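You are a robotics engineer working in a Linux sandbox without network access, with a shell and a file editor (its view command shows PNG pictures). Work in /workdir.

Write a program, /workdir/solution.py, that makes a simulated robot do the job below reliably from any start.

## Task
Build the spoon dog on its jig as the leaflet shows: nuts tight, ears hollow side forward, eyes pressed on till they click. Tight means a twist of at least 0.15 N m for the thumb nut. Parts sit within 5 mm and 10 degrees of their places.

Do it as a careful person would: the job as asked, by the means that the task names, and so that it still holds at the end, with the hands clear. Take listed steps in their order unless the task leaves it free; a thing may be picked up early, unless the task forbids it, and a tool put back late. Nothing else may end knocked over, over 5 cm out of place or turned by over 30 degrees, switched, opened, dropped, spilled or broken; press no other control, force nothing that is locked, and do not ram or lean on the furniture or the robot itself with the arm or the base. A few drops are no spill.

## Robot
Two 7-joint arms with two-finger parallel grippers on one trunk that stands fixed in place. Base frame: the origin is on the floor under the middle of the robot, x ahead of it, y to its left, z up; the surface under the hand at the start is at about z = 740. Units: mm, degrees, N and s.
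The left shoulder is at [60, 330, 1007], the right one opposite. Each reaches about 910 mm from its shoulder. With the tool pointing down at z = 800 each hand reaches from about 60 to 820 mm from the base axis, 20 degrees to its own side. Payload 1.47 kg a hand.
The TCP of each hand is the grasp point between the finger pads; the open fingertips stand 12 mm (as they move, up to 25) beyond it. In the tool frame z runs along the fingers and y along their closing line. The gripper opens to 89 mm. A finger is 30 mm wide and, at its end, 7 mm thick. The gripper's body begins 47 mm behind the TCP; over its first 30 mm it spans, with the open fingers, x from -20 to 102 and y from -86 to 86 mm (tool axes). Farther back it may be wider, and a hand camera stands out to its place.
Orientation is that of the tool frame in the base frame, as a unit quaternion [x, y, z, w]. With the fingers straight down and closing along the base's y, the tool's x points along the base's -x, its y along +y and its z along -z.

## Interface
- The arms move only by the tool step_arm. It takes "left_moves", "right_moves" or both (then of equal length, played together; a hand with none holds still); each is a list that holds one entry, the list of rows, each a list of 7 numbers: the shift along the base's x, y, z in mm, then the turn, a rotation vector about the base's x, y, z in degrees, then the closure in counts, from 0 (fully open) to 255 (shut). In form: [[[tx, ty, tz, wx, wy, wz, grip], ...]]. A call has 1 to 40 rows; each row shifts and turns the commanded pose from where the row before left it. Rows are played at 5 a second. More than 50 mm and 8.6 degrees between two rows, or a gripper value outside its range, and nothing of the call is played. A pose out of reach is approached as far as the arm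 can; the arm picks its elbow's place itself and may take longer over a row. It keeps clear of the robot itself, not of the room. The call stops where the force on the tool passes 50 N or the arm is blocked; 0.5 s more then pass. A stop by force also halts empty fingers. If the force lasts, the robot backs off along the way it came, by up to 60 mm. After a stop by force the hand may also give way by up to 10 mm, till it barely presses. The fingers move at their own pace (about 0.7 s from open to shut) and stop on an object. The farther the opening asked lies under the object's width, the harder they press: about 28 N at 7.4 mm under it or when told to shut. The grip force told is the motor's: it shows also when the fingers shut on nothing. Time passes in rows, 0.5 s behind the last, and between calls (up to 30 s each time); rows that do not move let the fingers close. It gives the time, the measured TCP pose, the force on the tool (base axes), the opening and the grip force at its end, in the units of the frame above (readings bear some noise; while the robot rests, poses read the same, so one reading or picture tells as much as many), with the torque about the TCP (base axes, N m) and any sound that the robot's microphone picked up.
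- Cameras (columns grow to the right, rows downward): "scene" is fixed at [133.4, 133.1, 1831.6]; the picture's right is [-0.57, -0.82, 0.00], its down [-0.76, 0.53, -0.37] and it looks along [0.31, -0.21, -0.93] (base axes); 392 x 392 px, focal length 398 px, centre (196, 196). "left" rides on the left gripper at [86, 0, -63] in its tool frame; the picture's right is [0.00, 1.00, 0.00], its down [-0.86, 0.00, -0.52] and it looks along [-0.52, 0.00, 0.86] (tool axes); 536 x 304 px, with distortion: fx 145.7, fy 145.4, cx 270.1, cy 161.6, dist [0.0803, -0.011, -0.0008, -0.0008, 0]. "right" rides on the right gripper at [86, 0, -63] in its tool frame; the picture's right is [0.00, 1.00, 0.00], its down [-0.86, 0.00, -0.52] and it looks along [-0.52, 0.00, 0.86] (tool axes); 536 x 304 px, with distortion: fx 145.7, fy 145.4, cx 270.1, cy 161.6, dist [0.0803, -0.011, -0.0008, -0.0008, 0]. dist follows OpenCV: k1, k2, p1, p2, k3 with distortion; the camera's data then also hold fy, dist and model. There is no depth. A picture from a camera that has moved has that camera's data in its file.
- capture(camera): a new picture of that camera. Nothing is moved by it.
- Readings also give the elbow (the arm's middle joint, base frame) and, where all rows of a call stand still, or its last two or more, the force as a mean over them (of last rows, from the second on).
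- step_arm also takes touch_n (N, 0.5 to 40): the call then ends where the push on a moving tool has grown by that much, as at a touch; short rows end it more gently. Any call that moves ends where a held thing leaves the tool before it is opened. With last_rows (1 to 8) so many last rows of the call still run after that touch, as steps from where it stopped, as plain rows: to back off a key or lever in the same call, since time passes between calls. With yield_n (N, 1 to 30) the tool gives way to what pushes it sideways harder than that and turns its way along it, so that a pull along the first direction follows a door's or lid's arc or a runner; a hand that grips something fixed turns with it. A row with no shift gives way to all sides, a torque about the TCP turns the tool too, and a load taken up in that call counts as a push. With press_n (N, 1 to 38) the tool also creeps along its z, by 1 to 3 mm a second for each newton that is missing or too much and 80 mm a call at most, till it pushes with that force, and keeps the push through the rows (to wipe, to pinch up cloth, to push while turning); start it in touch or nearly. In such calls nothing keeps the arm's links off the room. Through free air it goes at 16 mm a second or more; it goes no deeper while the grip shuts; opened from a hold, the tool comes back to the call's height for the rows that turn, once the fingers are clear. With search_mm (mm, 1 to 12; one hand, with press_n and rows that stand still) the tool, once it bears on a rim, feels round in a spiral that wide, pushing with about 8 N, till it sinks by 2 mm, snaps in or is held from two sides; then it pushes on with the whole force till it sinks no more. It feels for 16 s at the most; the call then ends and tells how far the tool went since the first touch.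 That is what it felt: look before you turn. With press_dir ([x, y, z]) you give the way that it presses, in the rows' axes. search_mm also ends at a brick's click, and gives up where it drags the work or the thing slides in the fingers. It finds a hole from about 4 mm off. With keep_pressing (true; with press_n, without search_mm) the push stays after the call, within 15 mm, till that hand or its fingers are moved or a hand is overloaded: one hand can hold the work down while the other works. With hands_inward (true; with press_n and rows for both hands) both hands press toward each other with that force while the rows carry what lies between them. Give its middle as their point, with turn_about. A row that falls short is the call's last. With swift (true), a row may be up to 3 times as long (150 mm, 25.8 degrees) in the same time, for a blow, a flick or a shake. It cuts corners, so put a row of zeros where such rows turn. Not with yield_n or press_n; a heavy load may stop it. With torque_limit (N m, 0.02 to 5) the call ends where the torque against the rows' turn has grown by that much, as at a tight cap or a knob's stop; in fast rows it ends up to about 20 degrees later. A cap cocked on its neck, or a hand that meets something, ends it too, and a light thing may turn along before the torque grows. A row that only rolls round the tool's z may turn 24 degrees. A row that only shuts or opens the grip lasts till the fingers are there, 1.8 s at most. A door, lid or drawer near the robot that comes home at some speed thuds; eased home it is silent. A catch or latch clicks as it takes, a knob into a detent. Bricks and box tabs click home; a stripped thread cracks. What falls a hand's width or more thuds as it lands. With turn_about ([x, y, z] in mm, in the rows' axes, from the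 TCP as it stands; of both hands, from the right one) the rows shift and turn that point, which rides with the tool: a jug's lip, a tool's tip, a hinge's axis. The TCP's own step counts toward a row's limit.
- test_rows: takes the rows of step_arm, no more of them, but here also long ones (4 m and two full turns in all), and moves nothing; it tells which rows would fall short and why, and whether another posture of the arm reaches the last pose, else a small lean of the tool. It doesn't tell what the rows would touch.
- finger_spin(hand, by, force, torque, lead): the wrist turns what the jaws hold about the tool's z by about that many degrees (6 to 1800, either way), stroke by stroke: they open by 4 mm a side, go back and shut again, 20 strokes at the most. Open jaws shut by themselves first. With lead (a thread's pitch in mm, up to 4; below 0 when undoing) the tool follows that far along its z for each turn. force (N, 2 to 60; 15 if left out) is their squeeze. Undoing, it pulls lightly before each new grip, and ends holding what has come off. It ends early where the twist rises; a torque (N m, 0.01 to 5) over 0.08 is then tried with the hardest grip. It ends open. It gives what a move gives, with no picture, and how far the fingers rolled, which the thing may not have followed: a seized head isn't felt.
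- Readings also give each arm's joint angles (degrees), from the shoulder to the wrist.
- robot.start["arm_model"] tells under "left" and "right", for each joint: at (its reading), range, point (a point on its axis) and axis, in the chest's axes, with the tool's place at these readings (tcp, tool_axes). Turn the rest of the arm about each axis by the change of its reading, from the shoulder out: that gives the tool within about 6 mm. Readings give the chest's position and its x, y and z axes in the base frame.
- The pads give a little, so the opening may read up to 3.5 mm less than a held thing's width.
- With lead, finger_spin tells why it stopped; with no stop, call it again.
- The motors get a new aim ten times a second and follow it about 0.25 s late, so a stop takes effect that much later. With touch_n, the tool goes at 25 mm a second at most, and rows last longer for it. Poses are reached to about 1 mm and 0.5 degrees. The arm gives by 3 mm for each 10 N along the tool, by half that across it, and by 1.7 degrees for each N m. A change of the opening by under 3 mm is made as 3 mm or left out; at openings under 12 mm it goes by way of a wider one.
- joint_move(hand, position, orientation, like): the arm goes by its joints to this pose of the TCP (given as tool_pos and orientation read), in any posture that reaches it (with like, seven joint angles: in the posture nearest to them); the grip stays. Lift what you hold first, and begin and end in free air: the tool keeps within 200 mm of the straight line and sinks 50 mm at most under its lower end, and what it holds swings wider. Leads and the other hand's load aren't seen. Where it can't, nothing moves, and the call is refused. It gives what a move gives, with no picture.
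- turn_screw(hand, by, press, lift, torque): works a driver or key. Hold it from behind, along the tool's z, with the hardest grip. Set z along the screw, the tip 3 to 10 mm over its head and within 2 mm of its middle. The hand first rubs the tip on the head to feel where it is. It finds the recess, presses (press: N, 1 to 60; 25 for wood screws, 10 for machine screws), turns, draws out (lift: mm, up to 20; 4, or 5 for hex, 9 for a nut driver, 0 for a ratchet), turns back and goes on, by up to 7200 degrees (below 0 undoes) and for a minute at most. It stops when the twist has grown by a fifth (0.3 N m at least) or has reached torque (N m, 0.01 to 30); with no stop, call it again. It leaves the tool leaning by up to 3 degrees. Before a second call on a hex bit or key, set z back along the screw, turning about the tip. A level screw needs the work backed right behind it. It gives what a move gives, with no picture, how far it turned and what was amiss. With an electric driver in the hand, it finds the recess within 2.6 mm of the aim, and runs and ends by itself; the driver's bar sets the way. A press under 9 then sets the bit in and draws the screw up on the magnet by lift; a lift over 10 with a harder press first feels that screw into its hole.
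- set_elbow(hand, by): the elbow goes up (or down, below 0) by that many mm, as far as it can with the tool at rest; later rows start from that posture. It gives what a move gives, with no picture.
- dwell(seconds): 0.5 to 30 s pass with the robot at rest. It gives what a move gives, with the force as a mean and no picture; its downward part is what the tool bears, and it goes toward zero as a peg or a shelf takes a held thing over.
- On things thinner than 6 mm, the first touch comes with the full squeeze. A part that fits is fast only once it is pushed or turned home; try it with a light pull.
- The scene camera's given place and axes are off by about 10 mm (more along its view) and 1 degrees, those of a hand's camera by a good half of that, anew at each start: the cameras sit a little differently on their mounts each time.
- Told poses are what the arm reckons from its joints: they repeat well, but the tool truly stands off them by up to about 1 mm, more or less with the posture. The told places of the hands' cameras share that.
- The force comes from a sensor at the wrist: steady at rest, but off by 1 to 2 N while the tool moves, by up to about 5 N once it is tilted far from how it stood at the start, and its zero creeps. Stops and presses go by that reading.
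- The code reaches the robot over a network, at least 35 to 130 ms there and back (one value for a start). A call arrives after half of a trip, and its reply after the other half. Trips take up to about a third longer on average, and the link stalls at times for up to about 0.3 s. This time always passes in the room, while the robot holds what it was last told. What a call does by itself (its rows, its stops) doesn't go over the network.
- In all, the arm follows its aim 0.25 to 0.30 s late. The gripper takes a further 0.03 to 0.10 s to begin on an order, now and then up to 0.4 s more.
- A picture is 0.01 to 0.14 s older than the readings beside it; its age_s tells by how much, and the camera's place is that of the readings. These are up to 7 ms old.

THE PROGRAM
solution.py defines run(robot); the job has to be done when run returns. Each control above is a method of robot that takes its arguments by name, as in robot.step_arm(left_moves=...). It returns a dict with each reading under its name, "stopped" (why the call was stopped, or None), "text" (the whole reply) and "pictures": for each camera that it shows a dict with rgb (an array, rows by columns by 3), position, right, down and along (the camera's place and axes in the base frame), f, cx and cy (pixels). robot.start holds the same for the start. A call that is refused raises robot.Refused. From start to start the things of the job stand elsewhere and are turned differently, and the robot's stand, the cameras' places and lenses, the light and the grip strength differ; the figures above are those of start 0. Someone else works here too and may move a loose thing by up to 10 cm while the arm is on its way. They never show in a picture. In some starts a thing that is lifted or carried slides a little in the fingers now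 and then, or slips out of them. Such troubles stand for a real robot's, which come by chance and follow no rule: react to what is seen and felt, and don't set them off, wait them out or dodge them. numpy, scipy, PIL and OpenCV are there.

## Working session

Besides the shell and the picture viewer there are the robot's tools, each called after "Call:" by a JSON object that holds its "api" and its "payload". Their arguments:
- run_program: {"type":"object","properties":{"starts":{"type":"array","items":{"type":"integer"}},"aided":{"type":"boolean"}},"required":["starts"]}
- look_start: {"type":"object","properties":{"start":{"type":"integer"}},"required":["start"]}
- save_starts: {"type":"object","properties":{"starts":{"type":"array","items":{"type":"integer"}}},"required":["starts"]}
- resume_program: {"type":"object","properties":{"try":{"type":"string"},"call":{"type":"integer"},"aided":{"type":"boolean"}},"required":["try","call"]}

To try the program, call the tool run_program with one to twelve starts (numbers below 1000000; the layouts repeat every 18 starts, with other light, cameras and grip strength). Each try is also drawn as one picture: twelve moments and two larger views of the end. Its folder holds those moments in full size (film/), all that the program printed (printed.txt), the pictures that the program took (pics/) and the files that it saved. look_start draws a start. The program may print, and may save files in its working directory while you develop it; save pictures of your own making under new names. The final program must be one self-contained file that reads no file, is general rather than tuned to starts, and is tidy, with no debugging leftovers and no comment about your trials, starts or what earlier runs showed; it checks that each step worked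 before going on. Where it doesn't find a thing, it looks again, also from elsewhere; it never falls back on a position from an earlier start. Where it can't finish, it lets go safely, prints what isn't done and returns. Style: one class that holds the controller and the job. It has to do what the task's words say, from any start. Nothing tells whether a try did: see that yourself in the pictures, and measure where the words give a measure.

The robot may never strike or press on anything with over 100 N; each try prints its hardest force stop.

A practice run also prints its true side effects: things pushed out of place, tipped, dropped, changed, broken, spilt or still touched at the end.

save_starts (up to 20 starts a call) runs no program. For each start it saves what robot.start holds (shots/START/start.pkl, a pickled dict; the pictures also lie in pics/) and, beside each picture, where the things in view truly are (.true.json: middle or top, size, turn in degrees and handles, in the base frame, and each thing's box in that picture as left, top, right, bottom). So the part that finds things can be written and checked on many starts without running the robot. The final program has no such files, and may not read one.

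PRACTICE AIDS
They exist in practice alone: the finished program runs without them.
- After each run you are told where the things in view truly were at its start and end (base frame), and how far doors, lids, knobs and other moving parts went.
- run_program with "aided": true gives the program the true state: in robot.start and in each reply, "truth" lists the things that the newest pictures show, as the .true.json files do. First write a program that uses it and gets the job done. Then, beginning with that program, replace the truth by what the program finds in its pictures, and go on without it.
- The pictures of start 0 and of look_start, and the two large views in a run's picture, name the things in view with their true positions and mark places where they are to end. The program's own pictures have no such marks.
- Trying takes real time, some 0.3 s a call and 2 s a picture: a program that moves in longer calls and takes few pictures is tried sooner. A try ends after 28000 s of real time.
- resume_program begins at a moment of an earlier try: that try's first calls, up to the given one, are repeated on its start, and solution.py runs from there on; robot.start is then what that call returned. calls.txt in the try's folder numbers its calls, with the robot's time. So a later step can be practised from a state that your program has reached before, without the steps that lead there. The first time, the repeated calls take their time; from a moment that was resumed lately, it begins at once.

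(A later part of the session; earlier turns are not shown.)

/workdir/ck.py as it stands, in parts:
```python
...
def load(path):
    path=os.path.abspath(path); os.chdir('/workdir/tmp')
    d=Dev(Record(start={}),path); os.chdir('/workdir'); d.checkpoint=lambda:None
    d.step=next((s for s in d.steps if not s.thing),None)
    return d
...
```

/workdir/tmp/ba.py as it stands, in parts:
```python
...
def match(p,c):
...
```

Call:
{"api": "run_program", "payload": {"starts": [62,63,64,65,66,67,68,69,70,71,72,73], "aided": true}}

```text
start 62: the program ran to its end; ended at 2245 s after 900 calls; force stops 0; side effects: none; picture: runs/040_start62/film.png
truly, at the start (base frame, mm): spoon spine middle [446.0, 225.0, 758.0], turned 57.0 degrees; spoon tongue middle [516.0, 441.0, 768.0], turned -86.0 degrees; spoon skull middle [422.0, 422.0, 779.0], turned -86.0 degrees; right hind leg middle [558.0, -126.0, 791.0], turned -78.0 degrees; left hind leg middle [704.0, -263.0, 795.0], turned -39.0 degrees; right front leg middle [692.0, -139.0, 791.0], turned 52.0 degrees; left front leg middle [569.0, -267.0, 795.0], turned -93.0 degrees; spoon ear middle [434.0, -26.0, 780.0], turned -92.0 degrees; spoon ear middle [432.0, -76.0, 780.0], turned -92.0 degrees; spoon tail middle [430.0, -137.0, 793.0], turned -92.0 degrees; spacer ring middle [429.0, -181.0, 759.0], turned -92.0 degrees; spacer ring middle [427.0, -226.0, 759.0], turned -92.0 degrees; thumb nut middle [522.0, 10.0, 761.0], turned -69.0 degrees; thumb nut middle [547.0, 63.0, 761.0], turned -7.0 degrees; thumb nut middle [360.0, -39.0, 759.0], turned -93.0 degrees; bead eye middle [497.0, -164.0, 746.0], turned -91.0 degrees
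truly, at the end (base frame, mm): spoon spine middle [570.0, 155.0, 869.0], turned -90.0 degrees; spoon tongue middle [570.0, 262.0, 884.0], turned -91.0 degrees; spoon skull middle [571.0, 245.0, 895.0], turned -93.0 degrees; right hind leg middle [591.0, 72.0, 803.0], turned -87.0 degrees; left hind leg middle [548.0, 71.0, 807.0], turned -89.0 degrees; right front leg middle [590.0, 186.0, 803.0], turned -88.0 degrees; left front leg middle [547.0, 184.0, 807.0], turned -88.0 degrees; spoon ear middle [586.0, 230.0, 922.0], turned -94.0 degrees; spoon ear middle [556.0, 231.0, 922.0], turned -90.0 degrees; spoon tail middle [572.0, 17.0, 886.0], turned -90.0 degrees; spacer ring middle [570.0, 53.0, 865.0], turned 118.0 degrees; spacer ring middle [570.0, 153.0, 865.0], turned -88.0 degrees; thumb nut middle [570.0, 53.0, 877.0], turned 10.0 degrees; thumb nut middle [570.0, 207.0, 907.0], turned -6.0 degrees; thumb nut middle [570.0, 153.0, 877.0], turned -34.0 degrees; bead eye middle [563.0, 256.0, 904.0], turned 0.0 degrees
At the right hind leg: the right hind leg slipped out of the fingers.
At the right hind leg: the right hind leg was put down.
At the left hind leg: the left hind leg isn't where it was.
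At the neck nut: the neck nut's thread hasn't caught.
The spoon dog is built.

start 63: the program ran to its end; ended at 1786 s after 677 calls; force stops 0; side effects: sd eye1 is still touched; picture: runs/040_start63/film.png
truly, at the start (base frame, mm): spoon spine middle [434.0, 6.0, 766.0], turned -146.0 degrees; spoon tongue middle [455.0, 273.0, 768.0], turned -83.0 degrees; spoon skull middle [363.0, 249.0, 779.0], turned -83.0 degrees; right hind leg middle [350.0, -111.0, 791.0], turned 27.0 degrees; left hind leg middle [741.0, -324.0, 795.0], turned -141.0 degrees; right front leg middle [518.0, -223.0, 791.0], turned 60.0 degrees; left front leg middle [563.0, -395.0, 795.0], turned -171.0 degrees; spoon ear middle [394.0, -215.0, 780.0], turned -87.0 degrees; spoon ear middle [397.0, -265.0, 780.0], turned -87.0 degrees; spoon tail middle [400.0, -326.0, 793.0], turned -87.0 degrees; spacer ring middle [402.0, -370.0, 759.0], turned -87.0 degrees; spacer ring middle [404.0, -415.0, 759.0], turned -87.0 degrees; thumb nut middle [521.0, -137.0, 761.0], turned -52.0 degrees; thumb nut middle [355.0, -374.0, 759.0], turned -177.0 degrees; thumb nut middle [355.0, -311.0, 759.0], turned 40.0 degrees; bead eye middle [275.0, -265.0, 746.0], turned -103.0 degrees
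truly, at the end (base frame, mm): spoon spine middle [520.0, 4.0, 869.0], turned -90.0 degrees; spoon skull middle [520.0, 95.0, 895.0], turned -89.0 degrees; right hind leg middle [541.0, -78.0, 803.0], turned -88.0 degrees; left hind leg middle [498.0, -80.0, 807.0], turned -88.0 degrees; right front leg middle [541.0, 35.0, 803.0], turned -88.0 degrees; left front leg middle [498.0, 34.0, 807.0], turned -88.0 degrees; spoon ear middle [394.0, -216.0, 780.0], turned -87.0 degrees; spoon ear middle [396.0, -265.0, 780.0], turned -87.0 degrees; spoon tail middle [520.0, -134.0, 886.0], turned -90.0 degrees; spacer ring middle [520.0, -97.0, 865.0], turned -179.0 degrees; spacer ring middle [520.0, 3.0, 865.0], turned -88.0 degrees; thumb nut middle [521.0, 57.0, 907.0], turned -27.0 degrees; thumb nut middle [520.0, 3.0, 877.0], turned -134.0 degrees; thumb nut middle [520.0, -97.0, 877.0], turned 176.0 degrees; bead eye middle [361.0, 48.0, 889.0], turned -30.0 degrees; spoon board middle [453.0, 289.0, 768.0], turned -83.0 degrees
At the spine: the eye slipped out of the fingers.
At the right eye: there is no way to bring the eye to its place.
At the right eye: the left hand didn't get where it was sent: it fell short.
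At the right eye: the left hand didn't get where it was sent: it fell short.
At the right eye: the left hand didn't get where it was sent: it fell short.
Stopped: the right eye can't be mounted: the left hand didn't get where it was sent: it fell short.
The left hand stays where it is: the left hand didn't get where it was sent: it fell short.
Not done: right eye, left ear, right ear.

start 64: the program ran to its end; ended at 1864 s after 744 calls; force stops 0; side effects: none; picture: runs/040_start64/film.png
truly, at the start (base frame, mm): spoon spine middle [566.0, 208.0, 760.0], turned 20.0 degrees; spoon tongue middle [617.0, 531.0, 768.0], turned -94.0 degrees; spoon skull middle [521.0, 526.0, 779.0], turned -94.0 degrees; right hind leg middle [647.0, 37.0, 791.0], turned -2.0 degrees; left hind leg middle [895.0, -106.0, 795.0], turned 147.0 degrees; right front leg middle [767.0, -29.0, 791.0], turned -94.0 degrees; left front leg middle [722.0, -153.0, 795.0], turned -153.0 degrees; spoon ear middle [550.0, 25.0, 780.0], turned -90.0 degrees; spoon ear middle [550.0, -25.0, 780.0], turned -90.0 degrees; spoon tail middle [550.0, -86.0, 793.0], turned -90.0 degrees; spacer ring middle [550.0, -130.0, 759.0], turned -90.0 degrees; spacer ring middle [550.0, -175.0, 759.0], turned -90.0 degrees; thumb nut middle [447.0, -131.0, 749.0], turned 95.0 degrees; thumb nut middle [512.0, 21.0, 759.0], turned 5.0 degrees; thumb nut middle [449.0, 105.0, 749.0], turned 46.0 degrees; bead eye middle [426.0, -204.0, 746.0], turned -139.0 degrees
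truly, at the end (base frame, mm): spoon spine middle [670.0, 254.0, 869.0], turned -90.0 degrees; spoon tongue middle [670.0, 361.0, 884.0], turned -90.0 degrees; spoon skull middle [671.0, 345.0, 895.0], turned -90.0 degrees; right hind leg middle [690.0, 172.0, 803.0], turned -87.0 degrees; left hind leg middle [648.0, 171.0, 807.0], turned -89.0 degrees; right front leg middle [692.0, 285.0, 803.0], turned -90.0 degrees; left front leg middle [648.0, 284.0, 807.0], turned -89.0 degrees; spoon ear middle [655.0, 330.0, 922.0], turned -91.0 degrees; spoon ear middle [686.0, 329.0, 922.0], turned -90.0 degrees; spoon tail middle [670.0, 116.0, 886.0], turned -90.0 degrees; spacer ring middle [670.0, 153.0, 865.0], turned -135.0 degrees; spacer ring middle [670.0, 253.0, 865.0], turned -87.0 degrees; thumb nut middle [670.0, 253.0, 877.0], turned -58.0 degrees; thumb nut middle [670.0, 153.0, 877.0], turned 81.0 degrees; thumb nut middle [670.0, 307.0, 907.0], turned 119.0 degrees; bead eye middle [662.0, 355.0, 904.0], turned 133.0 degrees
The spoon dog is built.

start 65: the program ran to its end; ended at 2059 s after 784 calls; force stops 0; side effects: none; picture: runs/040_start65/film.png
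truly, at the start (base frame, mm): spoon spine middle [490.0, 339.0, 789.0], turned 107.0 degrees; spoon tongue middle [393.0, 384.0, 768.0], turned -92.0 degrees; spoon skull middle [297.0, 375.0, 779.0], turned -92.0 degrees; right hind leg middle [493.0, -212.0, 791.0], turned -102.0 degrees; left hind leg middle [649.0, -236.0, 795.0], turned 155.0 degrees; right front leg middle [298.0, 135.0, 791.0], turned -32.0 degrees; left front leg middle [628.0, -353.0, 795.0], turned 9.0 degrees; spoon ear middle [352.0, -142.0, 780.0], turned -88.0 degrees; spoon ear middle [354.0, -192.0, 780.0], turned -88.0 degrees; spoon tail middle [357.0, -253.0, 793.0], turned -88.0 degrees; spacer ring middle [358.0, -297.0, 759.0], turned -88.0 degrees; spacer ring middle [360.0, -342.0, 759.0], turned -88.0 degrees; thumb nut middle [282.0, 33.0, 749.0], turned 109.0 degrees; thumb nut middle [498.0, -61.0, 751.0], turned -131.0 degrees; thumb nut middle [228.0, -217.0, 749.0], turned 122.0 degrees; bead eye middle [269.0, -84.0, 746.0], turned -2.0 degrees
truly, at the end (base frame, mm): spoon spine middle [470.0, 104.0, 869.0], turned -90.0 degrees; spoon tongue middle [470.0, 211.0, 884.0], turned -90.0 degrees; spoon skull middle [470.0, 195.0, 895.0], turned -91.0 degrees; right hind leg middle [491.0, 22.0, 803.0], turned -88.0 degrees; left hind leg middle [448.0, 19.0, 807.0], turned -87.0 degrees; right front leg middle [493.0, 134.0, 803.0], turned -92.0 degrees; left front leg middle [447.0, 133.0, 807.0], turned -88.0 degrees; spoon ear middle [454.0, 179.0, 922.0], turned -91.0 degrees; spoon ear middle [486.0, 179.0, 922.0], turned -91.0 degrees; spoon tail middle [471.0, -34.0, 886.0], turned -90.0 degrees; spacer ring middle [470.0, 3.0, 865.0], turned 63.0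 degrees; thumb nut middle [470.0, 103.0, 877.0], turned 46.0 degrees; thumb nut middle [470.0, 157.0, 907.0], turned 121.0 degrees; thumb nut middle [470.0, 3.0, 877.0], turned 161.0 degrees; bead eye middle [479.0, 205.0, 904.0], turned -152.0 degrees; bead eye middle [462.0, 205.0, 904.0], turned 174.0 degrees
The spoon dog is built.

start 66: the program ran to its end; ended at 2016 s after 770 calls; force stops 0; side effects: none; picture: runs/040_start66/film.png
truly, at the start (base frame, mm): spoon spine middle [575.0, 285.0, 756.0], turned 87.0 degrees; spoon tongue middle [391.0, 385.0, 768.0], turned -87.0 degrees; spoon skull middle [297.0, 367.0, 779.0], turned -87.0 degrees; right hind leg middle [437.0, -202.0, 791.0], turned -95.0 degrees; left hind leg middle [715.0, -278.0, 795.0], turned -6.0 degrees; right front leg middle [535.0, -128.0, 791.0], turned -126.0 degrees; left front leg middle [476.0, -322.0, 795.0], turned -128.0 degrees; spoon ear middle [353.0, -140.0, 780.0], turned -89.0 degrees; spoon ear middle [354.0, -190.0, 780.0], turned -89.0 degrees; spoon tail middle [355.0, -251.0, 793.0], turned -89.0 degrees; spacer ring middle [356.0, -295.0, 759.0], turned -89.0 degrees; spacer ring middle [357.0, -340.0, 759.0], turned -89.0 degrees; thumb nut middle [380.0, 30.0, 749.0], turned -49.0 degrees; thumb nut middle [390.0, -34.0, 749.0], turned -129.0 degrees; thumb nut middle [245.0, -171.0, 749.0], turned -116.0 degrees; bead eye middle [439.0, -133.0, 746.0], turned 132.0 degrees
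truly, at the end (base frame, mm): spoon spine middle [470.0, 104.0, 869.0], turned -90.0 degrees; spoon tongue middle [470.0, 211.0, 884.0], turned -90.0 degrees; spoon skull middle [470.0, 194.0, 895.0], turned -90.0 degrees; right hind leg middle [491.0, 22.0, 803.0], turned -87.0 degrees; left hind leg middle [448.0, 20.0, 807.0], turned -88.0 degrees; right front leg middle [492.0, 134.0, 803.0], turned -91.0 degrees; left front leg middle [447.0, 133.0, 807.0], turned -87.0 degrees; spoon ear middle [486.0, 178.0, 922.0], turned -90.0 degrees; spoon ear middle [455.0, 179.0, 922.0], turned -89.0 degrees; spoon tail middle [471.0, -33.0, 886.0], turned -90.0 degrees; spacer ring middle [470.0, 3.0, 865.0], turned -85.0 degrees; spacer ring middle [470.0, 103.0, 865.0], turned -101.0 degrees; thumb nut middle [470.0, 103.0, 877.0], turned -82.0 degrees; thumb nut middle [470.0, 157.0, 907.0], turned 38.0 degrees; thumb nut middle [470.0, 3.0, 877.0], turned -134.0 degrees; bead eye middle [479.0, 205.0, 904.0], turned -90.0 degrees
The spoon dog is built.

start 67: the program ran to its end; ended at 2124 s after 836 calls; force stops 0; side effects: none; picture: runs/040_start67/film.png
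truly, at the start (base frame, mm): spoon spine middle [342.0, 27.0, 756.0], turned -75.0 degrees; spoon tongue middle [410.0, 281.0, 768.0], turned -90.0 degrees; spoon skull middle [315.0, 269.0, 779.0], turned -90.0 degrees; right hind leg middle [460.0, -299.0, 791.0], turned -91.0 degrees; left hind leg middle [722.0, -326.0, 795.0], turned -4.0 degrees; right front leg middle [627.0, -264.0, 791.0], turned -90.0 degrees; left front leg middle [465.0, -419.0, 795.0], turned -84.0 degrees; spoon ear middle [347.0, -245.0, 780.0], turned -89.0 degrees; spoon ear middle [348.0, -295.0, 780.0], turned -89.0 degrees; spoon tail middle [348.0, -356.0, 793.0], turned -89.0 degrees; spacer ring middle [349.0, -400.0, 759.0], turned -89.0 degrees; spacer ring middle [349.0, -445.0, 759.0], turned -89.0 degrees; thumb nut middle [250.0, -53.0, 749.0], turned 35.0 degrees; thumb nut middle [517.0, -113.0, 761.0], turned 8.0 degrees; thumb nut middle [388.0, -177.0, 749.0], turned 4.0 degrees; bead eye middle [404.0, -455.0, 746.0], turned -139.0 degrees
truly, at the end (base frame, mm): spoon spine middle [470.0, 4.0, 869.0], turned -90.0 degrees; spoon tongue middle [469.0, 111.0, 884.0], turned -89.0 degrees; spoon skull middle [469.0, 94.0, 895.0], turned -89.0 degrees; right hind leg middle [491.0, -78.0, 803.0], turned -86.0 degrees; left hind leg middle [448.0, -79.0, 807.0], turned -90.0 degrees; right front leg middle [490.0, 35.0, 803.0], turned -88.0 degrees; left front leg middle [447.0, 34.0, 807.0], turned -89.0 degrees; spoon ear middle [454.0, 79.0, 922.0], turned -86.0 degrees; spoon ear middle [484.0, 79.0, 922.0], turned -89.0 degrees; spoon tail middle [471.0, -134.0, 886.0], turned -90.0 degrees; spacer ring middle [470.0, -97.0, 865.0], turned -74.0 degrees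; spacer ring middle [470.0, 3.0, 865.0], turned 165.0 degrees; thumb nut middle [470.0, -97.0, 877.0], turned 108.0 degrees; thumb nut middle [469.0, 57.0, 907.0], turned 96.0 degrees; thumb nut middle [470.0, 3.0, 877.0], turned 75.0 degrees; bead eye middle [460.0, 104.0, 904.0], turned 91.0 degrees
At the spine: the left hand didn't get where it was sent: it fell short.
At the neck nut: the neck nut's thread hasn't caught.
The spoon dog is built.

start 68: the program ran to its end; ended at 1716 s after 665 calls; force stops 0; side effects: sd nut2 is still touched; picture: runs/040_start68/film.png
truly, at the start (base frame, mm): spoon spine middle [642.0, 465.0, 756.0], turned 83.0 degrees; spoon tongue middle [443.0, 425.0, 768.0], turned -88.0 degrees; spoon skull middle [349.0, 410.0, 779.0], turned -88.0 degrees; right hind leg middle [343.0, 106.0, 791.0], turned -26.0 degrees; left hind leg middle [618.0, -222.0, 795.0], turned -79.0 degrees; right front leg middle [544.0, -85.0, 791.0], turned 140.0 degrees; left front leg middle [494.0, -259.0, 795.0], turned -82.0 degrees; spoon ear middle [406.0, -70.0, 780.0], turned -94.0 degrees; spoon ear middle [402.0, -120.0, 780.0], turned -94.0 degrees; spoon tail middle [399.0, -181.0, 793.0], turned -94.0 degrees; spacer ring middle [396.0, -225.0, 759.0], turned -94.0 degrees; spacer ring middle [393.0, -269.0, 759.0], turned -94.0 degrees; thumb nut middle [386.0, -314.0, 749.0], turned -7.0 degrees; thumb nut middle [382.0, 239.0, 749.0], turned 97.0 degrees; thumb nut middle [268.0, -225.0, 749.0], turned 169.0 degrees; bead eye middle [423.0, 121.0, 746.0], turned 125.0 degrees
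truly, at the end (base frame, mm): spoon spine middle [520.0, 155.0, 869.0], turned -90.0 degrees; spoon tongue middle [519.0, 262.0, 884.0], turned -90.0 degrees; spoon skull middle [520.0, 245.0, 895.0], turned -90.0 degrees; right hind leg middle [542.0, 72.0, 803.0], turned -89.0 degrees; left hind leg middle [497.0, 69.0, 807.0], turned -83.0 degrees; right front leg middle [542.0, 184.0, 803.0], turned -92.0 degrees; left front leg middle [497.0, 184.0, 807.0], turned -88.0 degrees; spoon ear middle [406.0, -72.0, 780.0], turned -94.0 degrees; spoon ear middle [402.0, -122.0, 780.0], turned -94.0 degrees; spoon tail middle [522.0, 17.0, 886.0], turned -90.0 degrees; spacer ring middle [520.0, 53.0, 865.0], turned 97.0 degrees; spacer ring middle [519.0, 153.0, 865.0], turned -56.0 degrees; thumb nut middle [520.0, 53.0, 877.0], turned 145.0 degrees; thumb nut middle [520.0, 153.0, 877.0], turned 155.0 degrees; thumb nut middle [519.0, 208.0, 936.0], turned -135.0 degrees; bead eye middle [423.0, 121.0, 746.0], turned 125.0 degrees
At the shoulder nut: the shoulder nut's thread hasn't caught.
At the neck nut: no clear way for the right hand.
At the neck nut: no clear way for the right hand.
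At the neck nut: no clear way for the right hand.
At the neck nut: no clear way for the right hand.
At the neck nut: no clear way for the right hand.
Stopped: the neck nut can't be mounted: no clear way for the right hand.
The left hand stays where it is: no clear way for the right hand.
The right hand stays where it is: no clear way for the right hand.
Not done: neck nut, left eye, right eye, left ear, right ear.

start 69: the program ran to its end; ended at 1877 s after 734 calls; force stops 0; side effects: none; picture: runs/040_start69/film.png
truly, at the start (base frame, mm): spoon spine middle [501.0, 108.0, 766.0], turned 113.0 degrees; spoon tongue middle [517.0, 322.0, 768.0], turned -89.0 degrees; spoon skull middle [423.0, 309.0, 779.0], turned -89.0 degrees; right hind leg middle [637.0, -127.0, 791.0], turned 64.0 degrees; left hind leg middle [831.0, -339.0, 795.0], turned -171.0 degrees; right front leg middle [605.0, -245.0, 791.0], turned -156.0 degrees; left front leg middle [641.0, -366.0, 795.0], turned 177.0 degrees; spoon ear middle [462.0, -186.0, 780.0], turned -92.0 degrees; spoon ear middle [460.0, -236.0, 780.0], turned -92.0 degrees; spoon tail middle [457.0, -297.0, 793.0], turned -92.0 degrees; spacer ring middle [455.0, -341.0, 759.0], turned -92.0 degrees; spacer ring middle [454.0, -386.0, 759.0], turned -92.0 degrees; thumb nut middle [736.0, -261.0, 749.0], turned 140.0 degrees; thumb nut middle [401.0, -84.0, 749.0], turned -29.0 degrees; thumb nut middle [354.0, -46.0, 749.0], turned 88.0 degrees; bead eye middle [522.0, -148.0, 746.0], turned -116.0 degrees
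truly, at the end (base frame, mm): spoon spine middle [570.0, 54.0, 869.0], turned -90.0 degrees; spoon tongue middle [570.0, 161.0, 884.0], turned -90.0 degrees; spoon skull middle [570.0, 145.0, 895.0], turned -90.0 degrees; right hind leg middle [591.0, -28.0, 803.0], turned -87.0 degrees; left hind leg middle [548.0, -30.0, 807.0], turned -89.0 degrees; right front leg middle [590.0, 85.0, 803.0], turned -87.0 degrees; left front leg middle [547.0, 84.0, 807.0], turned -88.0 degrees; spoon ear middle [585.0, 130.0, 922.0], turned -89.0 degrees; spoon ear middle [555.0, 130.0, 922.0], turned -88.0 degrees; spoon tail middle [571.0, -84.0, 886.0], turned -90.0 degrees; spacer ring middle [570.0, -47.0, 865.0], turned 12.0 degrees; spacer ring middle [570.0, 53.0, 865.0], turned 1.0 degrees; thumb nut middle [570.0, -47.0, 877.0], turned 136.0 degrees; thumb nut middle [570.0, 53.0, 877.0], turned 76.0 degrees; thumb nut middle [570.0, 107.0, 907.0], turned -141.0 degrees; bead eye middle [561.0, 155.0, 904.0], turned 109.0 degrees
The spoon dog is built.

start 70: the program ran to its end; ended at 1903 s after 747 calls; force stops 0; side effects: none; picture: runs/040_start70/film.png
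truly, at the start (base frame, mm): spoon spine middle [553.0, 503.0, 787.0], turned -47.0 degrees; spoon tongue middle [403.0, 442.0, 768.0], turned -89.0 degrees; spoon skull middle [308.0, 428.0, 779.0], turned -89.0 degrees; right hind leg middle [434.0, -145.0, 791.0], turned -87.0 degrees; left hind leg middle [665.0, -207.0, 795.0], turned 130.0 degrees; right front leg middle [555.0, -17.0, 791.0], turned -93.0 degrees; left front leg middle [522.0, -170.0, 795.0], turned 72.0 degrees; spoon ear middle [351.0, -65.0, 780.0], turned -91.0 degrees; spoon ear middle [350.0, -115.0, 780.0], turned -91.0 degrees; spoon tail middle [349.0, -176.0, 793.0], turned -91.0 degrees; spacer ring middle [348.0, -220.0, 759.0], turned -91.0 degrees; spacer ring middle [347.0, -265.0, 759.0], turned -91.0 degrees; thumb nut middle [444.0, 148.0, 761.0], turned 116.0 degrees; thumb nut middle [301.0, 51.0, 749.0], turned -8.0 degrees; thumb nut middle [250.0, 0.0, 749.0], turned -78.0 degrees; bead eye middle [364.0, 103.0, 746.0], turned 136.0 degrees
truly, at the end (base frame, mm): spoon spine middle [470.0, 155.0, 869.0], turned -90.0 degrees; spoon tongue middle [471.0, 261.0, 884.0], turned -91.0 degrees; spoon skull middle [471.0, 245.0, 895.0], turned -91.0 degrees; right hind leg middle [491.0, 72.0, 803.0], turned -87.0 degrees; left hind leg middle [448.0, 71.0, 807.0], turned -89.0 degrees; right front leg middle [491.0, 185.0, 803.0], turned -89.0 degrees; left front leg middle [448.0, 185.0, 807.0], turned -89.0 degrees; spoon ear middle [487.0, 228.0, 922.0], turned -91.0 degrees; spoon ear middle [456.0, 230.0, 922.0], turned -89.0 degrees; spoon tail middle [470.0, 17.0, 886.0], turned -90.0 degrees; spacer ring middle [470.0, 53.0, 865.0], turned 81.0 degrees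; thumb nut middle [470.0, 153.0, 877.0], turned -173.0 degrees; thumb nut middle [470.0, 207.0, 907.0], turned 103.0 degrees; thumb nut middle [470.0, 53.0, 877.0], turned -151.0 degrees; bead eye middle [480.0, 255.0, 904.0], turned 88.0 degrees; bead eye middle [463.0, 255.0, 904.0], turned 99.0 degrees
The spoon dog is built.

start 71: the program ran to its end; ended at 2182 s after 908 calls; force stops 0; side effects: none; picture: runs/040_start71/film.png
truly, at the start (base frame, mm): spoon spine middle [353.0, 248.0, 759.0], turned 107.0 degrees; spoon tongue middle [439.0, 489.0, 768.0], turned -87.0 degrees; spoon skull middle [344.0, 472.0, 779.0], turned -87.0 degrees; right hind leg middle [433.0, -45.0, 791.0], turned -96.0 degrees; left hind leg middle [689.0, -146.0, 795.0], turned -117.0 degrees; right front leg middle [537.0, -15.0, 791.0], turned -56.0 degrees; left front leg middle [475.0, -226.0, 795.0], turned 95.0 degrees; spoon ear middle [337.0, -10.0, 780.0], turned -91.0 degrees; spoon ear middle [336.0, -60.0, 780.0], turned -91.0 degrees; spoon tail middle [334.0, -122.0, 793.0], turned -91.0 degrees; spacer ring middle [333.0, -166.0, 759.0], turned -91.0 degrees; spacer ring middle [332.0, -211.0, 759.0], turned -91.0 degrees; thumb nut middle [283.0, -64.0, 759.0], turned -156.0 degrees; thumb nut middle [314.0, 84.0, 749.0], turned 55.0 degrees; thumb nut middle [540.0, -119.0, 749.0], turned 48.0 degrees; bead eye middle [259.0, 17.0, 756.0], turned -20.0 degrees
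truly, at the end (base frame, mm): spoon spine middle [470.0, 205.0, 869.0], turned -90.0 degrees; spoon tongue middle [470.0, 312.0, 884.0], turned -90.0 degrees; spoon skull middle [470.0, 295.0, 895.0], turned -90.0 degrees; right hind leg middle [491.0, 122.0, 803.0], turned -88.0 degrees; left hind leg middle [449.0, 121.0, 807.0], turned -89.0 degrees; right front leg middle [490.0, 236.0, 803.0], turned -87.0 degrees; left front leg middle [447.0, 234.0, 807.0], turned -89.0 degrees; spoon ear middle [454.0, 279.0, 922.0], turned -90.0 degrees; spoon ear middle [485.0, 279.0, 922.0], turned -90.0 degrees; spoon tail middle [471.0, 67.0, 886.0], turned -90.0 degrees; spacer ring middle [470.0, 103.0, 865.0], turned 102.0 degrees; thumb nut middle [470.0, 203.0, 877.0], turned -143.0 degrees; thumb nut middle [470.0, 257.0, 907.0], turned 115.0 degrees; thumb nut middle [470.0, 103.0, 877.0], turned 72.0 degrees; bead eye middle [478.0, 306.0, 904.0], turned 100.0 degrees; bead eye middle [461.0, 306.0, 904.0], turned 123.0 degrees
At the right front leg: the fingers met something at the right front leg.
At the left front leg: the right hand didn't get where it was sent: it fell short.
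At the left front leg: the right hand didn't get where it was sent: it fell short.
At the left front leg: the right hand didn't get where it was sent: it fell short.
At the left front leg: the right hand didn't get where it was sent: it fell short.
The spoon dog is built.

start 72: the program ran to its end; ended at 1900 s after 735 calls; force stops 0; side effects: none; picture: runs/040_start72/film.png
truly, at the start (base frame, mm): spoon spine middle [432.0, 186.0, 759.0], turned 30.0 degrees; spoon tongue middle [475.0, 341.0, 768.0], turned -86.0 degrees; spoon skull middle [381.0, 321.0, 779.0], turned -86.0 degrees; right hind leg middle [489.0, -249.0, 791.0], turned -95.0 degrees; left hind leg middle [714.0, -357.0, 795.0], turned -82.0 degrees; right front leg middle [597.0, -240.0, 791.0], turned -97.0 degrees; left front leg middle [497.0, -359.0, 795.0], turned 66.0 degrees; spoon ear middle [400.0, -175.0, 780.0], turned -90.0 degrees; spoon ear middle [400.0, -225.0, 780.0], turned -90.0 degrees; spoon tail middle [400.0, -286.0, 793.0], turned -90.0 degrees; spacer ring middle [400.0, -330.0, 759.0], turned -90.0 degrees; spacer ring middle [400.0, -375.0, 759.0], turned -90.0 degrees; thumb nut middle [600.0, -164.0, 749.0], turned -92.0 degrees; thumb nut middle [282.0, -371.0, 749.0], turned 163.0 degrees; thumb nut middle [605.0, -383.0, 749.0], turned 87.0 degrees; bead eye middle [411.0, -98.0, 746.0], turned -42.0 degrees
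truly, at the end (base frame, mm): spoon spine middle [520.0, 55.0, 869.0], turned -90.0 degrees; spoon tongue middle [519.0, 161.0, 884.0], turned -89.0 degrees; spoon skull middle [519.0, 145.0, 895.0], turned -90.0 degrees; right hind leg middle [542.0, -28.0, 803.0], turned -89.0 degrees; left hind leg middle [499.0, -29.0, 807.0], turned -90.0 degrees; right front leg middle [540.0, 86.0, 803.0], turned -87.0 degrees; left front leg middle [496.0, 83.0, 807.0], turned -86.0 degrees; spoon ear middle [504.0, 129.0, 922.0], turned -90.0 degrees; spoon ear middle [535.0, 129.0, 922.0], turned -90.0 degrees; spoon tail middle [521.0, -83.0, 886.0], turned -90.0 degrees; spacer ring middle [520.0, -47.0, 865.0], turned -75.0 degrees; spacer ring middle [520.0, 53.0, 865.0], turned -78.0 degrees; thumb nut middle [520.0, 53.0, 877.0], turned 41.0 degrees; thumb nut middle [519.0, 107.0, 907.0], turned 89.0 degrees; thumb nut middle [521.0, -47.0, 877.0], turned -35.0 degrees; bead eye middle [511.0, 155.0, 904.0], turned -162.0 degrees
At the skull: the right hand didn't get where it was sent: it fell short.
The spoon dog is built.

start 73: the program ran to its end; ended at 1994 s after 784 calls; force stops 0; side effects: none; picture: runs/040_start73/film.png
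truly, at the start (base frame, mm): spoon spine middle [460.0, 311.0, 767.0], turned -89.0 degrees; spoon tongue middle [401.0, 420.0, 768.0], turned -84.0 degrees; spoon skull middle [308.0, 397.0, 779.0], turned -84.0 degrees; right hind leg middle [688.0, -225.0, 791.0], turned 83.0 degrees; left hind leg middle [446.0, -84.0, 795.0], turned 4.0 degrees; right front leg middle [549.0, -133.0, 791.0], turned 93.0 degrees; left front leg middle [473.0, -248.0, 795.0], turned -16.0 degrees; spoon ear middle [350.0, -75.0, 780.0], turned -90.0 degrees; spoon ear middle [350.0, -125.0, 780.0], turned -90.0 degrees; spoon tail middle [350.0, -186.0, 793.0], turned -90.0 degrees; spacer ring middle [350.0, -230.0, 759.0], turned -90.0 degrees; spacer ring middle [350.0, -275.0, 759.0], turned -90.0 degrees; thumb nut middle [262.0, 10.0, 749.0], turned -158.0 degrees; thumb nut middle [426.0, -172.0, 749.0], turned -20.0 degrees; thumb nut middle [558.0, -46.0, 749.0], turned 111.0 degrees; bead eye middle [316.0, -65.0, 756.0], turned 41.0 degrees
truly, at the end (base frame, mm): spoon spine middle [470.0, 155.0, 869.0], turned -90.0 degrees; spoon tongue middle [468.0, 261.0, 884.0], turned -89.0 degrees; spoon skull middle [468.0, 245.0, 895.0], turned -89.0 degrees; right hind leg middle [491.0, 73.0, 803.0], turned -86.0 degrees; left hind leg middle [450.0, 72.0, 807.0], turned -93.0 degrees; right front leg middle [490.0, 185.0, 803.0], turned -88.0 degrees; left front leg middle [448.0, 185.0, 807.0], turned -90.0 degrees; spoon ear middle [453.0, 228.0, 922.0], turned -89.0 degrees; spoon ear middle [484.0, 230.0, 922.0], turned -88.0 degrees; spoon tail middle [471.0, 17.0, 886.0], turned -90.0 degrees; spacer ring middle [470.0, 53.0, 865.0], turned -90.0 degrees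; spacer ring middle [469.0, 153.0, 865.0], turned -104.0 degrees; thumb nut middle [469.0, 207.0, 907.0], turned -26.0 degrees; thumb nut middle [470.0, 53.0, 877.0], turned -140.0 degrees; thumb nut middle [470.0, 153.0, 877.0], turned 126.0 degrees; bead eye middle [460.0, 255.0, 904.0], turned -179.0 degrees
At the left eye: the fingers didn't close on the eye.
The spoon dog is built.
```

```bash
cd /workdir; grep -n "=====" runs/040_start63/log.txt | tail -3; W=190 X="agree\|elbow\|board\|watch\|peck" ./lg 040_start63 630 60
```

```text
287:[566 t1412 c128 p162] ===== neck nut
310:[606 t1616 c132 p172] ===== left eye
332:[646 t1698 c137 p182] ===== right eye
[632 p180] in hand eye 0 0 0.69 74 [-0.2 0.0 -0.5] [0.4 -0.2 -0.0]
[632 p180]    truth [-0.6 0.4 0.1] tilt 0.58 0
[637 p180]   in after 1 left eye [0.1 0.4 1.4]
[638 p180] heard snap
[638 p180] press 12 -1.50 [-1.5 0.3 10.5]
[639 p180] eased -1.30 (0.30 -0.60 5.00)
[646 p182] inspect left eye 0.87 48 [0.0 0.1 0.4] [0.7 -0.6 -0.0]
[646 p182] ===== right eye
[646 p182] way eye left mount 10.66 width 11.60 tip [0.0 1.0 15.7] z [0.0 1.0 -0.0] leans (1 90)
[654 p185] locate eye 0.78 was 0.77 [0.0 0.4 -0.3 1.9 -1.8 2.0]
[656 p185] at grasp eye [0.0 0.1 0.2]
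[657 p185] closed 12.50 for 11.60 (0.20 -1.40 -0.30)
[657 p185] lift 0 7.81 7.81 12.00
[658 p185] --- mount
[658 p185] route left 31 -0.87
[666 p188] align skull 0.57 210 [-0.6 0.8 1.6 0.2 0.4 -0.2]
[672 p190] in hand eye 0 0 0.76 89 [2.9 0.1 -1.8] [-1.2 1.7 1.2]
[672 p190]    truth [16.6 1.7 26.3] tilt 1.74 0
[672 p190] TROUBLE there is no way to bring the eye to its place
[672 p190] route left 28 -0.19
[674 p190] blocked travel the left hand didn't get where it was sent: it fell short
[674 p190] TROUBLE the left hand didn't get where it was sent: it fell short
[675 p190] blocked travel the left hand didn't get where it was sent: it fell short
[675 p190] TROUBLE the left hand didn't get where it was sent: it fell short
[676 p190] blocked travel the left hand didn't get where it was sent: it fell short
[676 p190] TROUBLE the left hand didn't get where it was sent: it fell short
[676 p190] STOPPED Traceback (most recent call last):
[677 p190] blocked travel the left hand didn't get where it was sent: it fell short
[677 p190] END 387 MB
```

```bash
cd /workdir && grep -n "=====" runs/040_start68/log.txt | tail -2; W=190 X="agree\|board\|peck" ./lg 040_start68 635 40
```

```text
291:[567 t1513 c161 p159] ===== skull
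314:[605 t1591 c172 p169] ===== neck nut
[635 p175]   first fit 0.50
[635 p175] in hand nut 21 30 0.50 302 [0.6 0.2 0.3] [-0.6 1.0 0.6]
[635 p175]    truth [0.2 -0.6 0.4] tilt 82.65 83
[638 p175] elbow left [-8.8 75.4 10.3] [-5.9 49.6 4.3] [0.6 0.6 0.2]
[644 p178] locate nut 0.57 was 0.62 [-0.1 -0.3 -0.2 -0.7 -0.7 1.6]
[646 p178] at grasp nut [1.0 -0.1 0.1]
[647 p178] closed 24.10 for 23.00 (0.10 -0.80 -0.20)
[649 p178] --- mount
[657 p181] align spine 0.41 546 [0.0 0.1 0.6 0.0 -0.0 -0.1]
[659 p181] blocked travel the right hand didn't get where it was sent: it fell short
[660 p181] blocked travel the right hand didn't get where it was sent: it fell short
[662 p181] elbow right [-142 214 45.1] [-106 184 -1.7] [0.2 -0.2 -0.1]
[664 p182] watch [-5.6 -4.8 6.8] 141.49 own [0.0 -6.9 7.2]
[665 p182] blocked travel the right hand didn't get where it was sent: it fell short
[665 p182] route right 72 none
[665 p182] blocked travel no clear way for the right hand
[665 p182] route right 74 none
[665 p182] blocked travel no clear way for the right hand
[665 p182] route right 74 none
[665 p182] blocked travel no clear way for the right hand
[665 p182] route right 66 none
[665 p182] blocked travel no clear way for the right hand
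[665 p182] route right 59 none
[665 p182] blocked travel no clear way for the right hand
[665 p182] blocked look_at the right hand can't look at [519. 208. 936.]
[665 p182] route right 76 none
[665 p182] blocked travel no clear way for the right hand
[665 p182] TROUBLE no clear way for the right hand
[665 p182] --- mount
[665 p182] route right 81 none
[665 p182] blocked travel no clear way for the right hand
[665 p182] TROUBLE no clear way for the right hand
[665 p182] way nut left set down 10.40 width 23.00 tip [-0.5 0.0 12.4] z [0.0 -0.0 -1.0] leans (0)
[665 p182] route right 78 none
[665 p182] blocked travel no clear way for the right hand
[665 p182] TROUBLE no clear way for the right hand
[665 p182] way nut left set down 11.90 width 23.00 tip [-0.5 0.0 12.4] z [0.0 -0.0 -1.0] leans (0)
[665 p182] route right 77 none
[665 p182] blocked travel no clear way for the right hand
[665 p182] TROUBLE no clear way for the right hand
```

```bash
cd /workdir && cat > cj <<'E'
#!/usr/bin/env python3
import sys,re
run,a,b,h=sys.argv[1],int(sys.argv[2]),int(sys.argv[3]),sys.argv[4]
for l in open(f'/workdir/runs/{run}/calls.log'):
    n=int(l.split()[0])
    if a<=n<=b:
        P=l.split('\\n'); print(P[0].split('clock')[0][:260],*[x.replace(h+'_','') for x in P[1:] if re.match(h+'_(tool_pos|joint|orient)',x) or not re.match('left|right|chest',x)])
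E
chmod +x cj; ./cj 040_start63 658 677 left | cut -c1-520; echo; ./cj 040_start68 657 665 right | cut -c1-520; cat src/c_hand.py | sed -n 75,177p
```

```text
658 step_arm {} " tool_pos: [357.1, 43.4, 787.2] orientation: [0.876, 0.482, 0.008, -0.009] joint angles: [-86.2, -13.6, 132.0, 139.7, 16.5, 33.0, 90.2]
659 step_arm {} " tool_pos: [497.9, 146.7, 936.6] orientation: [-0.365, 0.609, -0.36, -0.605] joint angles: [-155.9, -48.0, 139.6, 95.9, 80.0, 131.9, -149.0]
660 set_elbow {'hand': 'left', 'by': np.float64(23.527881502140417)} ' tool_pos: [498.2, 147.2, 936.3] orientation: [-0.365, 0.609, -0.361, -0.604] joint angles: [-171.2, -41.7, 160.7, 96.6, 70.4, 120.7, -146.1]
661 step_arm {} " tool_pos: [497.8, 146.7, 937.1] orientation: [0.363, -0.607, 0.363, 0.607] joint angles: [-171.2, -41.9, 160.7, 96.6, 70.7, 121.1, -146.0]
663 step_arm {} " tool_pos: [576.7, 104.5, 966.7] orientation: [0.367, -0.606, 0.358, 0.608] joint angles: [-160.7, -56.1, 144.5, 74.5, 93.2, 130.9, -131.3]
665 step_arm {} " tool_pos: [537.5, 125.5, 936.8] orientation: [-0.363, 0.608, -0.361, -0.607] joint angles: [-155.3, -55.4, 137.3, 85.6, 90.1, 134.7, -142.0]
667 step_arm {} " tool_pos: [537.8, 125.3, 936.7] orientation: [-0.363, 0.608, -0.361, -0.607] joint angles: [-155.3, -55.5, 137.3, 85.5, 90.1, 134.7, -142.0]
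669 step_arm {} " tool_pos: [537.9, 125.2, 936.7] orientation: [-0.363, 0.608, -0.361, -0.607] joint angles: [-155.3, -55.5, 137.3, 85.5, 90.1, 134.7, -141.9]
670 step_arm {} " tool_pos: [537.8, 125.2, 936.7] orientation: [-0.363, 0.608, -0.361, -0.607] joint angles: [-155.3, -55.5, 137.3, 85.5, 90.1, 134.7, -141.9]
672 step_arm {} " tool_pos: [537.8, 125.3, 936.7] orientation: [-0.363, 0.608, -0.361, -0.607] joint angles: [-155.3, -55.5, 137.3, 85.5, 90.1, 134.7, -141.9]
673 step_arm {} " tool_pos: [374.6, 69.6, 844.7] orientation: [0.867, 0.498, -0.002, 0.001] joint angles: [-59.9, -89.6, 76.4, 132.4, 80.6, 99.9, 46.7]
674 step_arm {} " tool_pos: [374.8, 69.3, 825.8] orientation: [0.867, 0.498, -0.001, 0.0] joint angles: [-59.3, -90.3, 79.3, 133.2, 82.9, 98.1, 46.8]
675 step_arm {} " tool_pos: [364.9, 56.2, 908.3] orientation: [0.869, 0.495, 0.016, 0.024] joint angles: [-58.5, -89.6, 66.7, 130.8, 76.2, 104.6, 48.1]
676 step_arm {} " tool_pos: [363.8, 55.3, 911.2] orientation: [0.869, 0.494, 0.017, 0.028] joint angles: [-58.1, -89.5, 66.2, 131.0, 76.1, 104.5, 48.3]
677 step_arm {} " tool_pos: [363.9, 55.3, 911.2] orientation: [0.869, 0.494, 0.017, 0.028] joint angles: [-58.2, -89.5, 66.2, 131.0, 76.1, 104.5, 48.3]

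658 step_arm {} " tool_pos: [352.1, -467.0, 1087.3] orientation: [0.677, 0.736, 0.004, -0.002] joint angles: [123.4, 33.2, -157.7, 124.6, 12.5, 86.8, -133.2]
659 step_arm {} " tool_pos: [417.4, 84.6, 970.4] orientation: [0.741, 0.256, 0.587, -0.201] joint angles: [144.9, 55.7, -90.4, 137.1, 175.3, 25.7, -118.6]
660 step_arm {} " tool_pos: [335.2, 72.3, 921.4] orientation: [0.976, 0.098, 0.192, 0.046] joint angles: [145.9, 50.7, -93.6, 125.0, 39.3, 52.8, 21.6]
661 step_arm {} " tool_pos: [467.5, 165.5, 940.1] orientation: [0.718, 0.263, 0.605, -0.221] joint angles: [162.3, -54.8, -103.6, 127.8, -164.2, 58.6, 119.7]
662 set_elbow {'hand': 'right', 'by': np.float64(45.06537327651654)} ' tool_pos: [467.6, 165.5, 940.2] orientation: [0.718, 0.263, 0.605, -0.222] joint angles: [167.7, -42.0, -110.2, 126.9, -161.8, 54.9, 131.5]
663 step_arm {} " tool_pos: [467.7, 165.5, 940.6] orientation: [0.721, 0.264, 0.602, -0.22] joint angles: [167.6, -41.9, -110.0, 126.7, -161.1, 54.3, 130.9]
665 step_arm {} " tool_pos: [364.2, 145.5, 874.8] orientation: [0.761, 0.15, 0.622, -0.106] joint angles: [175.3, -92.5, -101.1, 139.2, -175.0, 112.7, 99.4]
        local = apply(inv(tools[group]).astype(np.float32), points)
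        inside = np.ones(local.shape[:2], bool)
        for axis in range(3):
            inside &= (local[..., axis] > low[axis]) & (local[..., axis] < high[axis])
        np.minimum.at(clear, group[np.nonzero(inside)[0]], hand_distance(local[inside], gap))
    return clear


@functools.lru_cache(maxsize=None)
def hand_points(gap):
    """Points along the edges of the hand's boxes."""
    points = []
    for number, (low, high) in enumerate(zip(*hand_boxes(gap))):
        steps = np.ceil((high - low) / (6 if number < 2 else 16)).astype(int)
        nodes = np.array(list(itertools.product(*(range(count + 1) for count in steps))))
        points.append(low + (high - low) * nodes[(nodes % steps == 0).sum(1) > 1] / steps)
    points = np.concatenate(points)
    return np.concatenate([points, points * [1, -1, 1]])


# ---------------------------------------------------------------- the arm

REST_POSTURE = np.array([-25.0, -30, 0, 125, 0, 85, 0])
TRUNK = np.array([[70.0, y, z] for y in range(-150, 151, 30) for z in range(700, 1100, 30)])
LINK_BALLS = [(1, 3, 0.0, 85), (1, 3, 0.35, 80), (1, 3, 0.7, 85), (3, 5, 0.0, 100), (3, 5, 0.25, 85),
              (3, 5, 0.5, 85), (3, 5, 0.75, 90), (3, 5, 1.0, 90), (5, 6, 0.7, 70), (5, 6, 1.0, 55)]


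def make_arm(model, chest):
    axis = unit(model["axis"])
    cross = np.cross(axis[:, None], np.eye(3)).transpose(0, 2, 1)
    rotation = Rotation.from_matrix(np.transpose(model["tool_axes"])).as_matrix()
    return Record(axis=axis, cross=cross, cross2=cross @ cross, point=np.add(model["point"], chest),
                  at=np.array(model["at"], float), limits=np.array(model["range"], float).T,
                  tool=pose(rotation, np.add(model["tcp"], chest)))


def forward(arm, joints):
    """The tool's pose and each joint's place and axis, for a stack of postures."""
    change = np.radians(joints - arm.at)[..., None, None]
    turns = np.eye(3) + np.sin(change) * arm.cross + (1 - np.cos(change)) * arm.cross2
    rotation, place = np.tile(np.eye(3), (len(joints), 1, 1)), 0.0
    points, axes = np.empty((2, len(joints), 7, 3))
    for number in range(7):
        points[:, number], axes[:, number] = rotation @ arm.point[number] + place, rotation @ arm.axis[number]
        rotation = rotation @ turns[:, number]
        place = points[:, number] - rotation @ arm.point[number]
    tools = np.tile(np.eye(4), (len(joints), 1, 1))
    tools[:, :3, :3], tools[:, :3, 3] = rotation @ arm.tool[:3, :3], rotation @ arm.tool[:3, 3] + place
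    return tools, points, axes


def inverse(arm, tools, seed=None, steps=24):
    """Elbow-up postures for a stack of tool poses, and how awkward each is (infinite out of reach)."""
    low, high = arm.limits.copy()
    low[3] = 32
    if seed is None:
        wrist = tools[:, :3, 3] - 250 * tools[:, :3, 2] - arm.point[0]
        seed = np.tile([0.0, 10, 0, 105, 0, 60, 0], (len(tools), 1))
        seed[:, 0] = np.degrees(np.arctan2(wrist[:, 1], wrist[:, 0])) * arm.axis[0, 2]
    joints = np.array(np.broadcast_to(seed, (len(tools), 7)))
    for step in range(steps + 1):
        now, points, axes = forward(arm, joints)
        off = Rotation.from_matrix(tools[:, :3, :3] @ now[:, :3, :3].transpose(0, 2, 1)).as_rotvec()
        miss = np.hstack([(tools[:, :3, 3] - now[:, :3, 3]) / 300, off])[..., None]
        if step == steps:
            break
        gain = np.concatenate([np.cross(axes, now[:, None, :3, 3] - points) / 300, axes], 2)
        ease = -0.2 * ((2 * joints - low - high) / (high - low)) ** 9 - np.radians(joints) * [0, 0, 0.1, 0, 0.03, 0, 0]
        ease = ease[..., None] * (3 < step < steps - 5)
        firmness = gain.transpose(0, 2, 1) @ gain + 1e-3 * np.eye(6)
        change = (ease + gain @ np.linalg.solve(firmness, miss - gain.transpose(0, 2, 1) @ ease))[..., 0]
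        roll = change[:, 6]
        change[:, :6] /= np.maximum(1, np.abs(change[:, :6]).max(1, keepdims=True) / 0.5)
        if step == 0:
            change[:, :6] *= np.abs(roll[:, None]) < 0.5
        joints += np.degrees(change)
        joints[:, 6] = (joints[:, 6] + 180) % 360 - 180
        joints = np.clip(joints, low + 1, high - 1)
    room = np.minimum(joints - low, high - joints).min(1)
    awkward = 2 * (np.maximum(0, 30 - room) / 22) ** 2 + (joints[:, 2] / 60) ** 2 + (joints[:, 4] / 110) ** 2
    return joints, np.where((norm(miss[..., 0]) < 0.004) & (room > 8), awkward, np.inf)


def link_balls(arm, joints):
    """The middles and radii of balls that hold the arm's links."""
    points = forward(arm, joints)[1]
    middles = [points[:, a] * (1 - share) + points[:, b] * share for a, b, share, _ in LINK_BALLS]
    return np.stack(middles, 1), np.array([radius for *_, radius in LINK_BALLS])


def rows_along(tools, grip, stride, swing=8.0):
    """Rows for step_arm that lead through the poses in steps of at most that many mm and degrees."""
    tools = np.array(tools)
    turns = Rotation.from_matrix(tools[:, :3, :3])
    length = np.maximum(norm(np.diff(tools[:, :3, 3], axis=0)) / stride,
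                        np.degrees((turns[1:] * turns[:-1].inv()).magnitude()) / swing)
    marks = np.concatenate([[0], np.cumsum(length + 1e-6)])
    stops = np.linspace(0, marks[-1], int(marks[-1]) + 2)
    places = np.column_stack([np.interp(stops, marks, tools[:, axis, 3]) for axis in range(3)])
    turns = Slerp(marks, turns)(stops)
    steps = np.hstack([np.diff(places, axis=0), (turns[1:] * turns[:-1].inv()).as_rotvec(degrees=True)])
    return [[*step, grip] for step in steps.tolist()]
```

```bash
cd /workdir && grep "^675 " runs/040_start63/calls.log | cut -c1-1500; grep "^665 " runs/040_start68/calls.log | cut -c1-1500; grep -c "fell short" runs/0{28,33,35,40}_start*/log.txt | grep -v ":0"; python3 - <<'E'
import pickle
s=pickle.load(open('/workdir/shots/0/start.pkl','rb'))
for h in ('left','right'):
    print(h,s['arm_model'][h]['range'],s['arm_model'][h]['axis'][0])
E
```

```text
675 step_arm {} "clock: 1783.4\nleft_tool_pos: [364.9, 56.2, 908.3]\nleft_orientation: [0.869, 0.495, 0.016, 0.024]\nleft_ft_force: [0.0, -1.2, -0.3]\nleft_ft_torque: [0.25, 0.02, 0.02]\nleft_finger_gap: 11.9\nleft_gripper_force: 28.1\nleft_joint angles: [-58.5, -89.6, 66.7, 130.8, 76.2, 104.6, 48.1]\nleft_elbow: [-52.1, 55.0, 1030.1]\nleft hand out of reach, approached as far as the arm can: row 4 (row 4: the arm would meet the robot's body; short by 9.0 mm and 1.0 degrees)\nright_tool_pos: [353.3, -465.6, 1087.8]\nright_orientation: [-0.394, 0.919, -0.001, 0.002]\nright_ft_force: [0.6, 0.1, -0.8]\nright_ft_torque: [-0.05, 0.12, -0.01]\nright_finger_gap: 59.7\nright_gripper_force: 0.0\nright_joint angles: [-6.1, -31.2, -13.7, 124.9, -7.0, 85.4, 116.3]\nright_elbow: [-49.0, -331.0, 1283.9]\nleft joints allow a turn about the tool's z of: [0.0, 0.0]\nchest position: [-0.1, -0.1, 1007.1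]\nchest axes: [[1.0, 0.0, 0.0], [0.0, 1.0, 0.0], [0.0, 0.0, 1.0]]"
665 step_arm {} "clock: 1715.6\nleft_tool_pos: [519.0, 207.6, 963.7]\nleft_orientation: [0.709, -0.705, -0.003, -0.002]\nleft_ft_force: [-0.6, -0.4, -0.4]\nleft_ft_torque: [0.06, -0.09, 0.0]\nleft_finger_gap: 24.1\nleft_gripper_force: 28.2\nleft_joint angles: [-120.2, -2.1, 134.7, 115.8, 1.3, 63.0, -75.7]\nleft_elbow: [116.0, 307.8, 1297.9]\nright_tool_pos: [364.2, 145.5, 874.8]\nright_orientation: [0.761, 0.15, 0.622, -0.106]\nright_ft_force: [0.1, 0.3, 1.5]\nright_ft_torque: [-0.12, 0.25, -0.02]\nright_finger_gap: 60.1\nright_gripper_force: 0.1\nright_joint angles: [175.3, -92.5, -101.1, 139.2, -175.0, 112.7, 99.4]\nright_elbow: [355.1, -302.0, 984.0]\nright hand out of reach, approached as far as the arm can: row 8 (row 8: joint 1, 5 at its end (1 is at the shoulder); short by 28.0 mm and 2.0 degrees)\nright joints allow a turn about the tool's z of: [70.0, -270.0]\nchest position: [0.0, -0.1, 1007.0]\nchest axes: [[1.0, 0.0, 0.0], [0.0, 1.0, 0.0], [0.0, 0.0, 1.0]]"
runs/028_start25/log.txt:2
runs/028_start26/log.txt:1
runs/028_start29/log.txt:5
runs/033_start36/log.txt:5
runs/033_start44/log.txt:1
runs/033_start45/log.txt:2
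runs/035_start50/log.txt:3
runs/035_start61/log.txt:2
runs/040_start63/log.txt:8
runs/040_start65/log.txt:3
runs/040_start67/log.txt:4
runs/040_start68/log.txt:3
runs/040_start71/log.txt:8
runs/040_start72/log.txt:2
left [[-175.0, 175.0], [-116.0, 118.0], [-175.0, 175.0], [-3.0, 181.0], [-175.0, 175.0], [-95.0, 178.0], [-175.0, 175.0]] [0.0, 0.0, -1.0]
right [[-175.0, 175.0], [-116.0, 118.0], [-175.0, 175.0], [-3.0, 181.0], [-175.0, 175.0], [-95.0, 178.0], [-175.0, 175.0]] [0.0, 0.0, 1.0]
```

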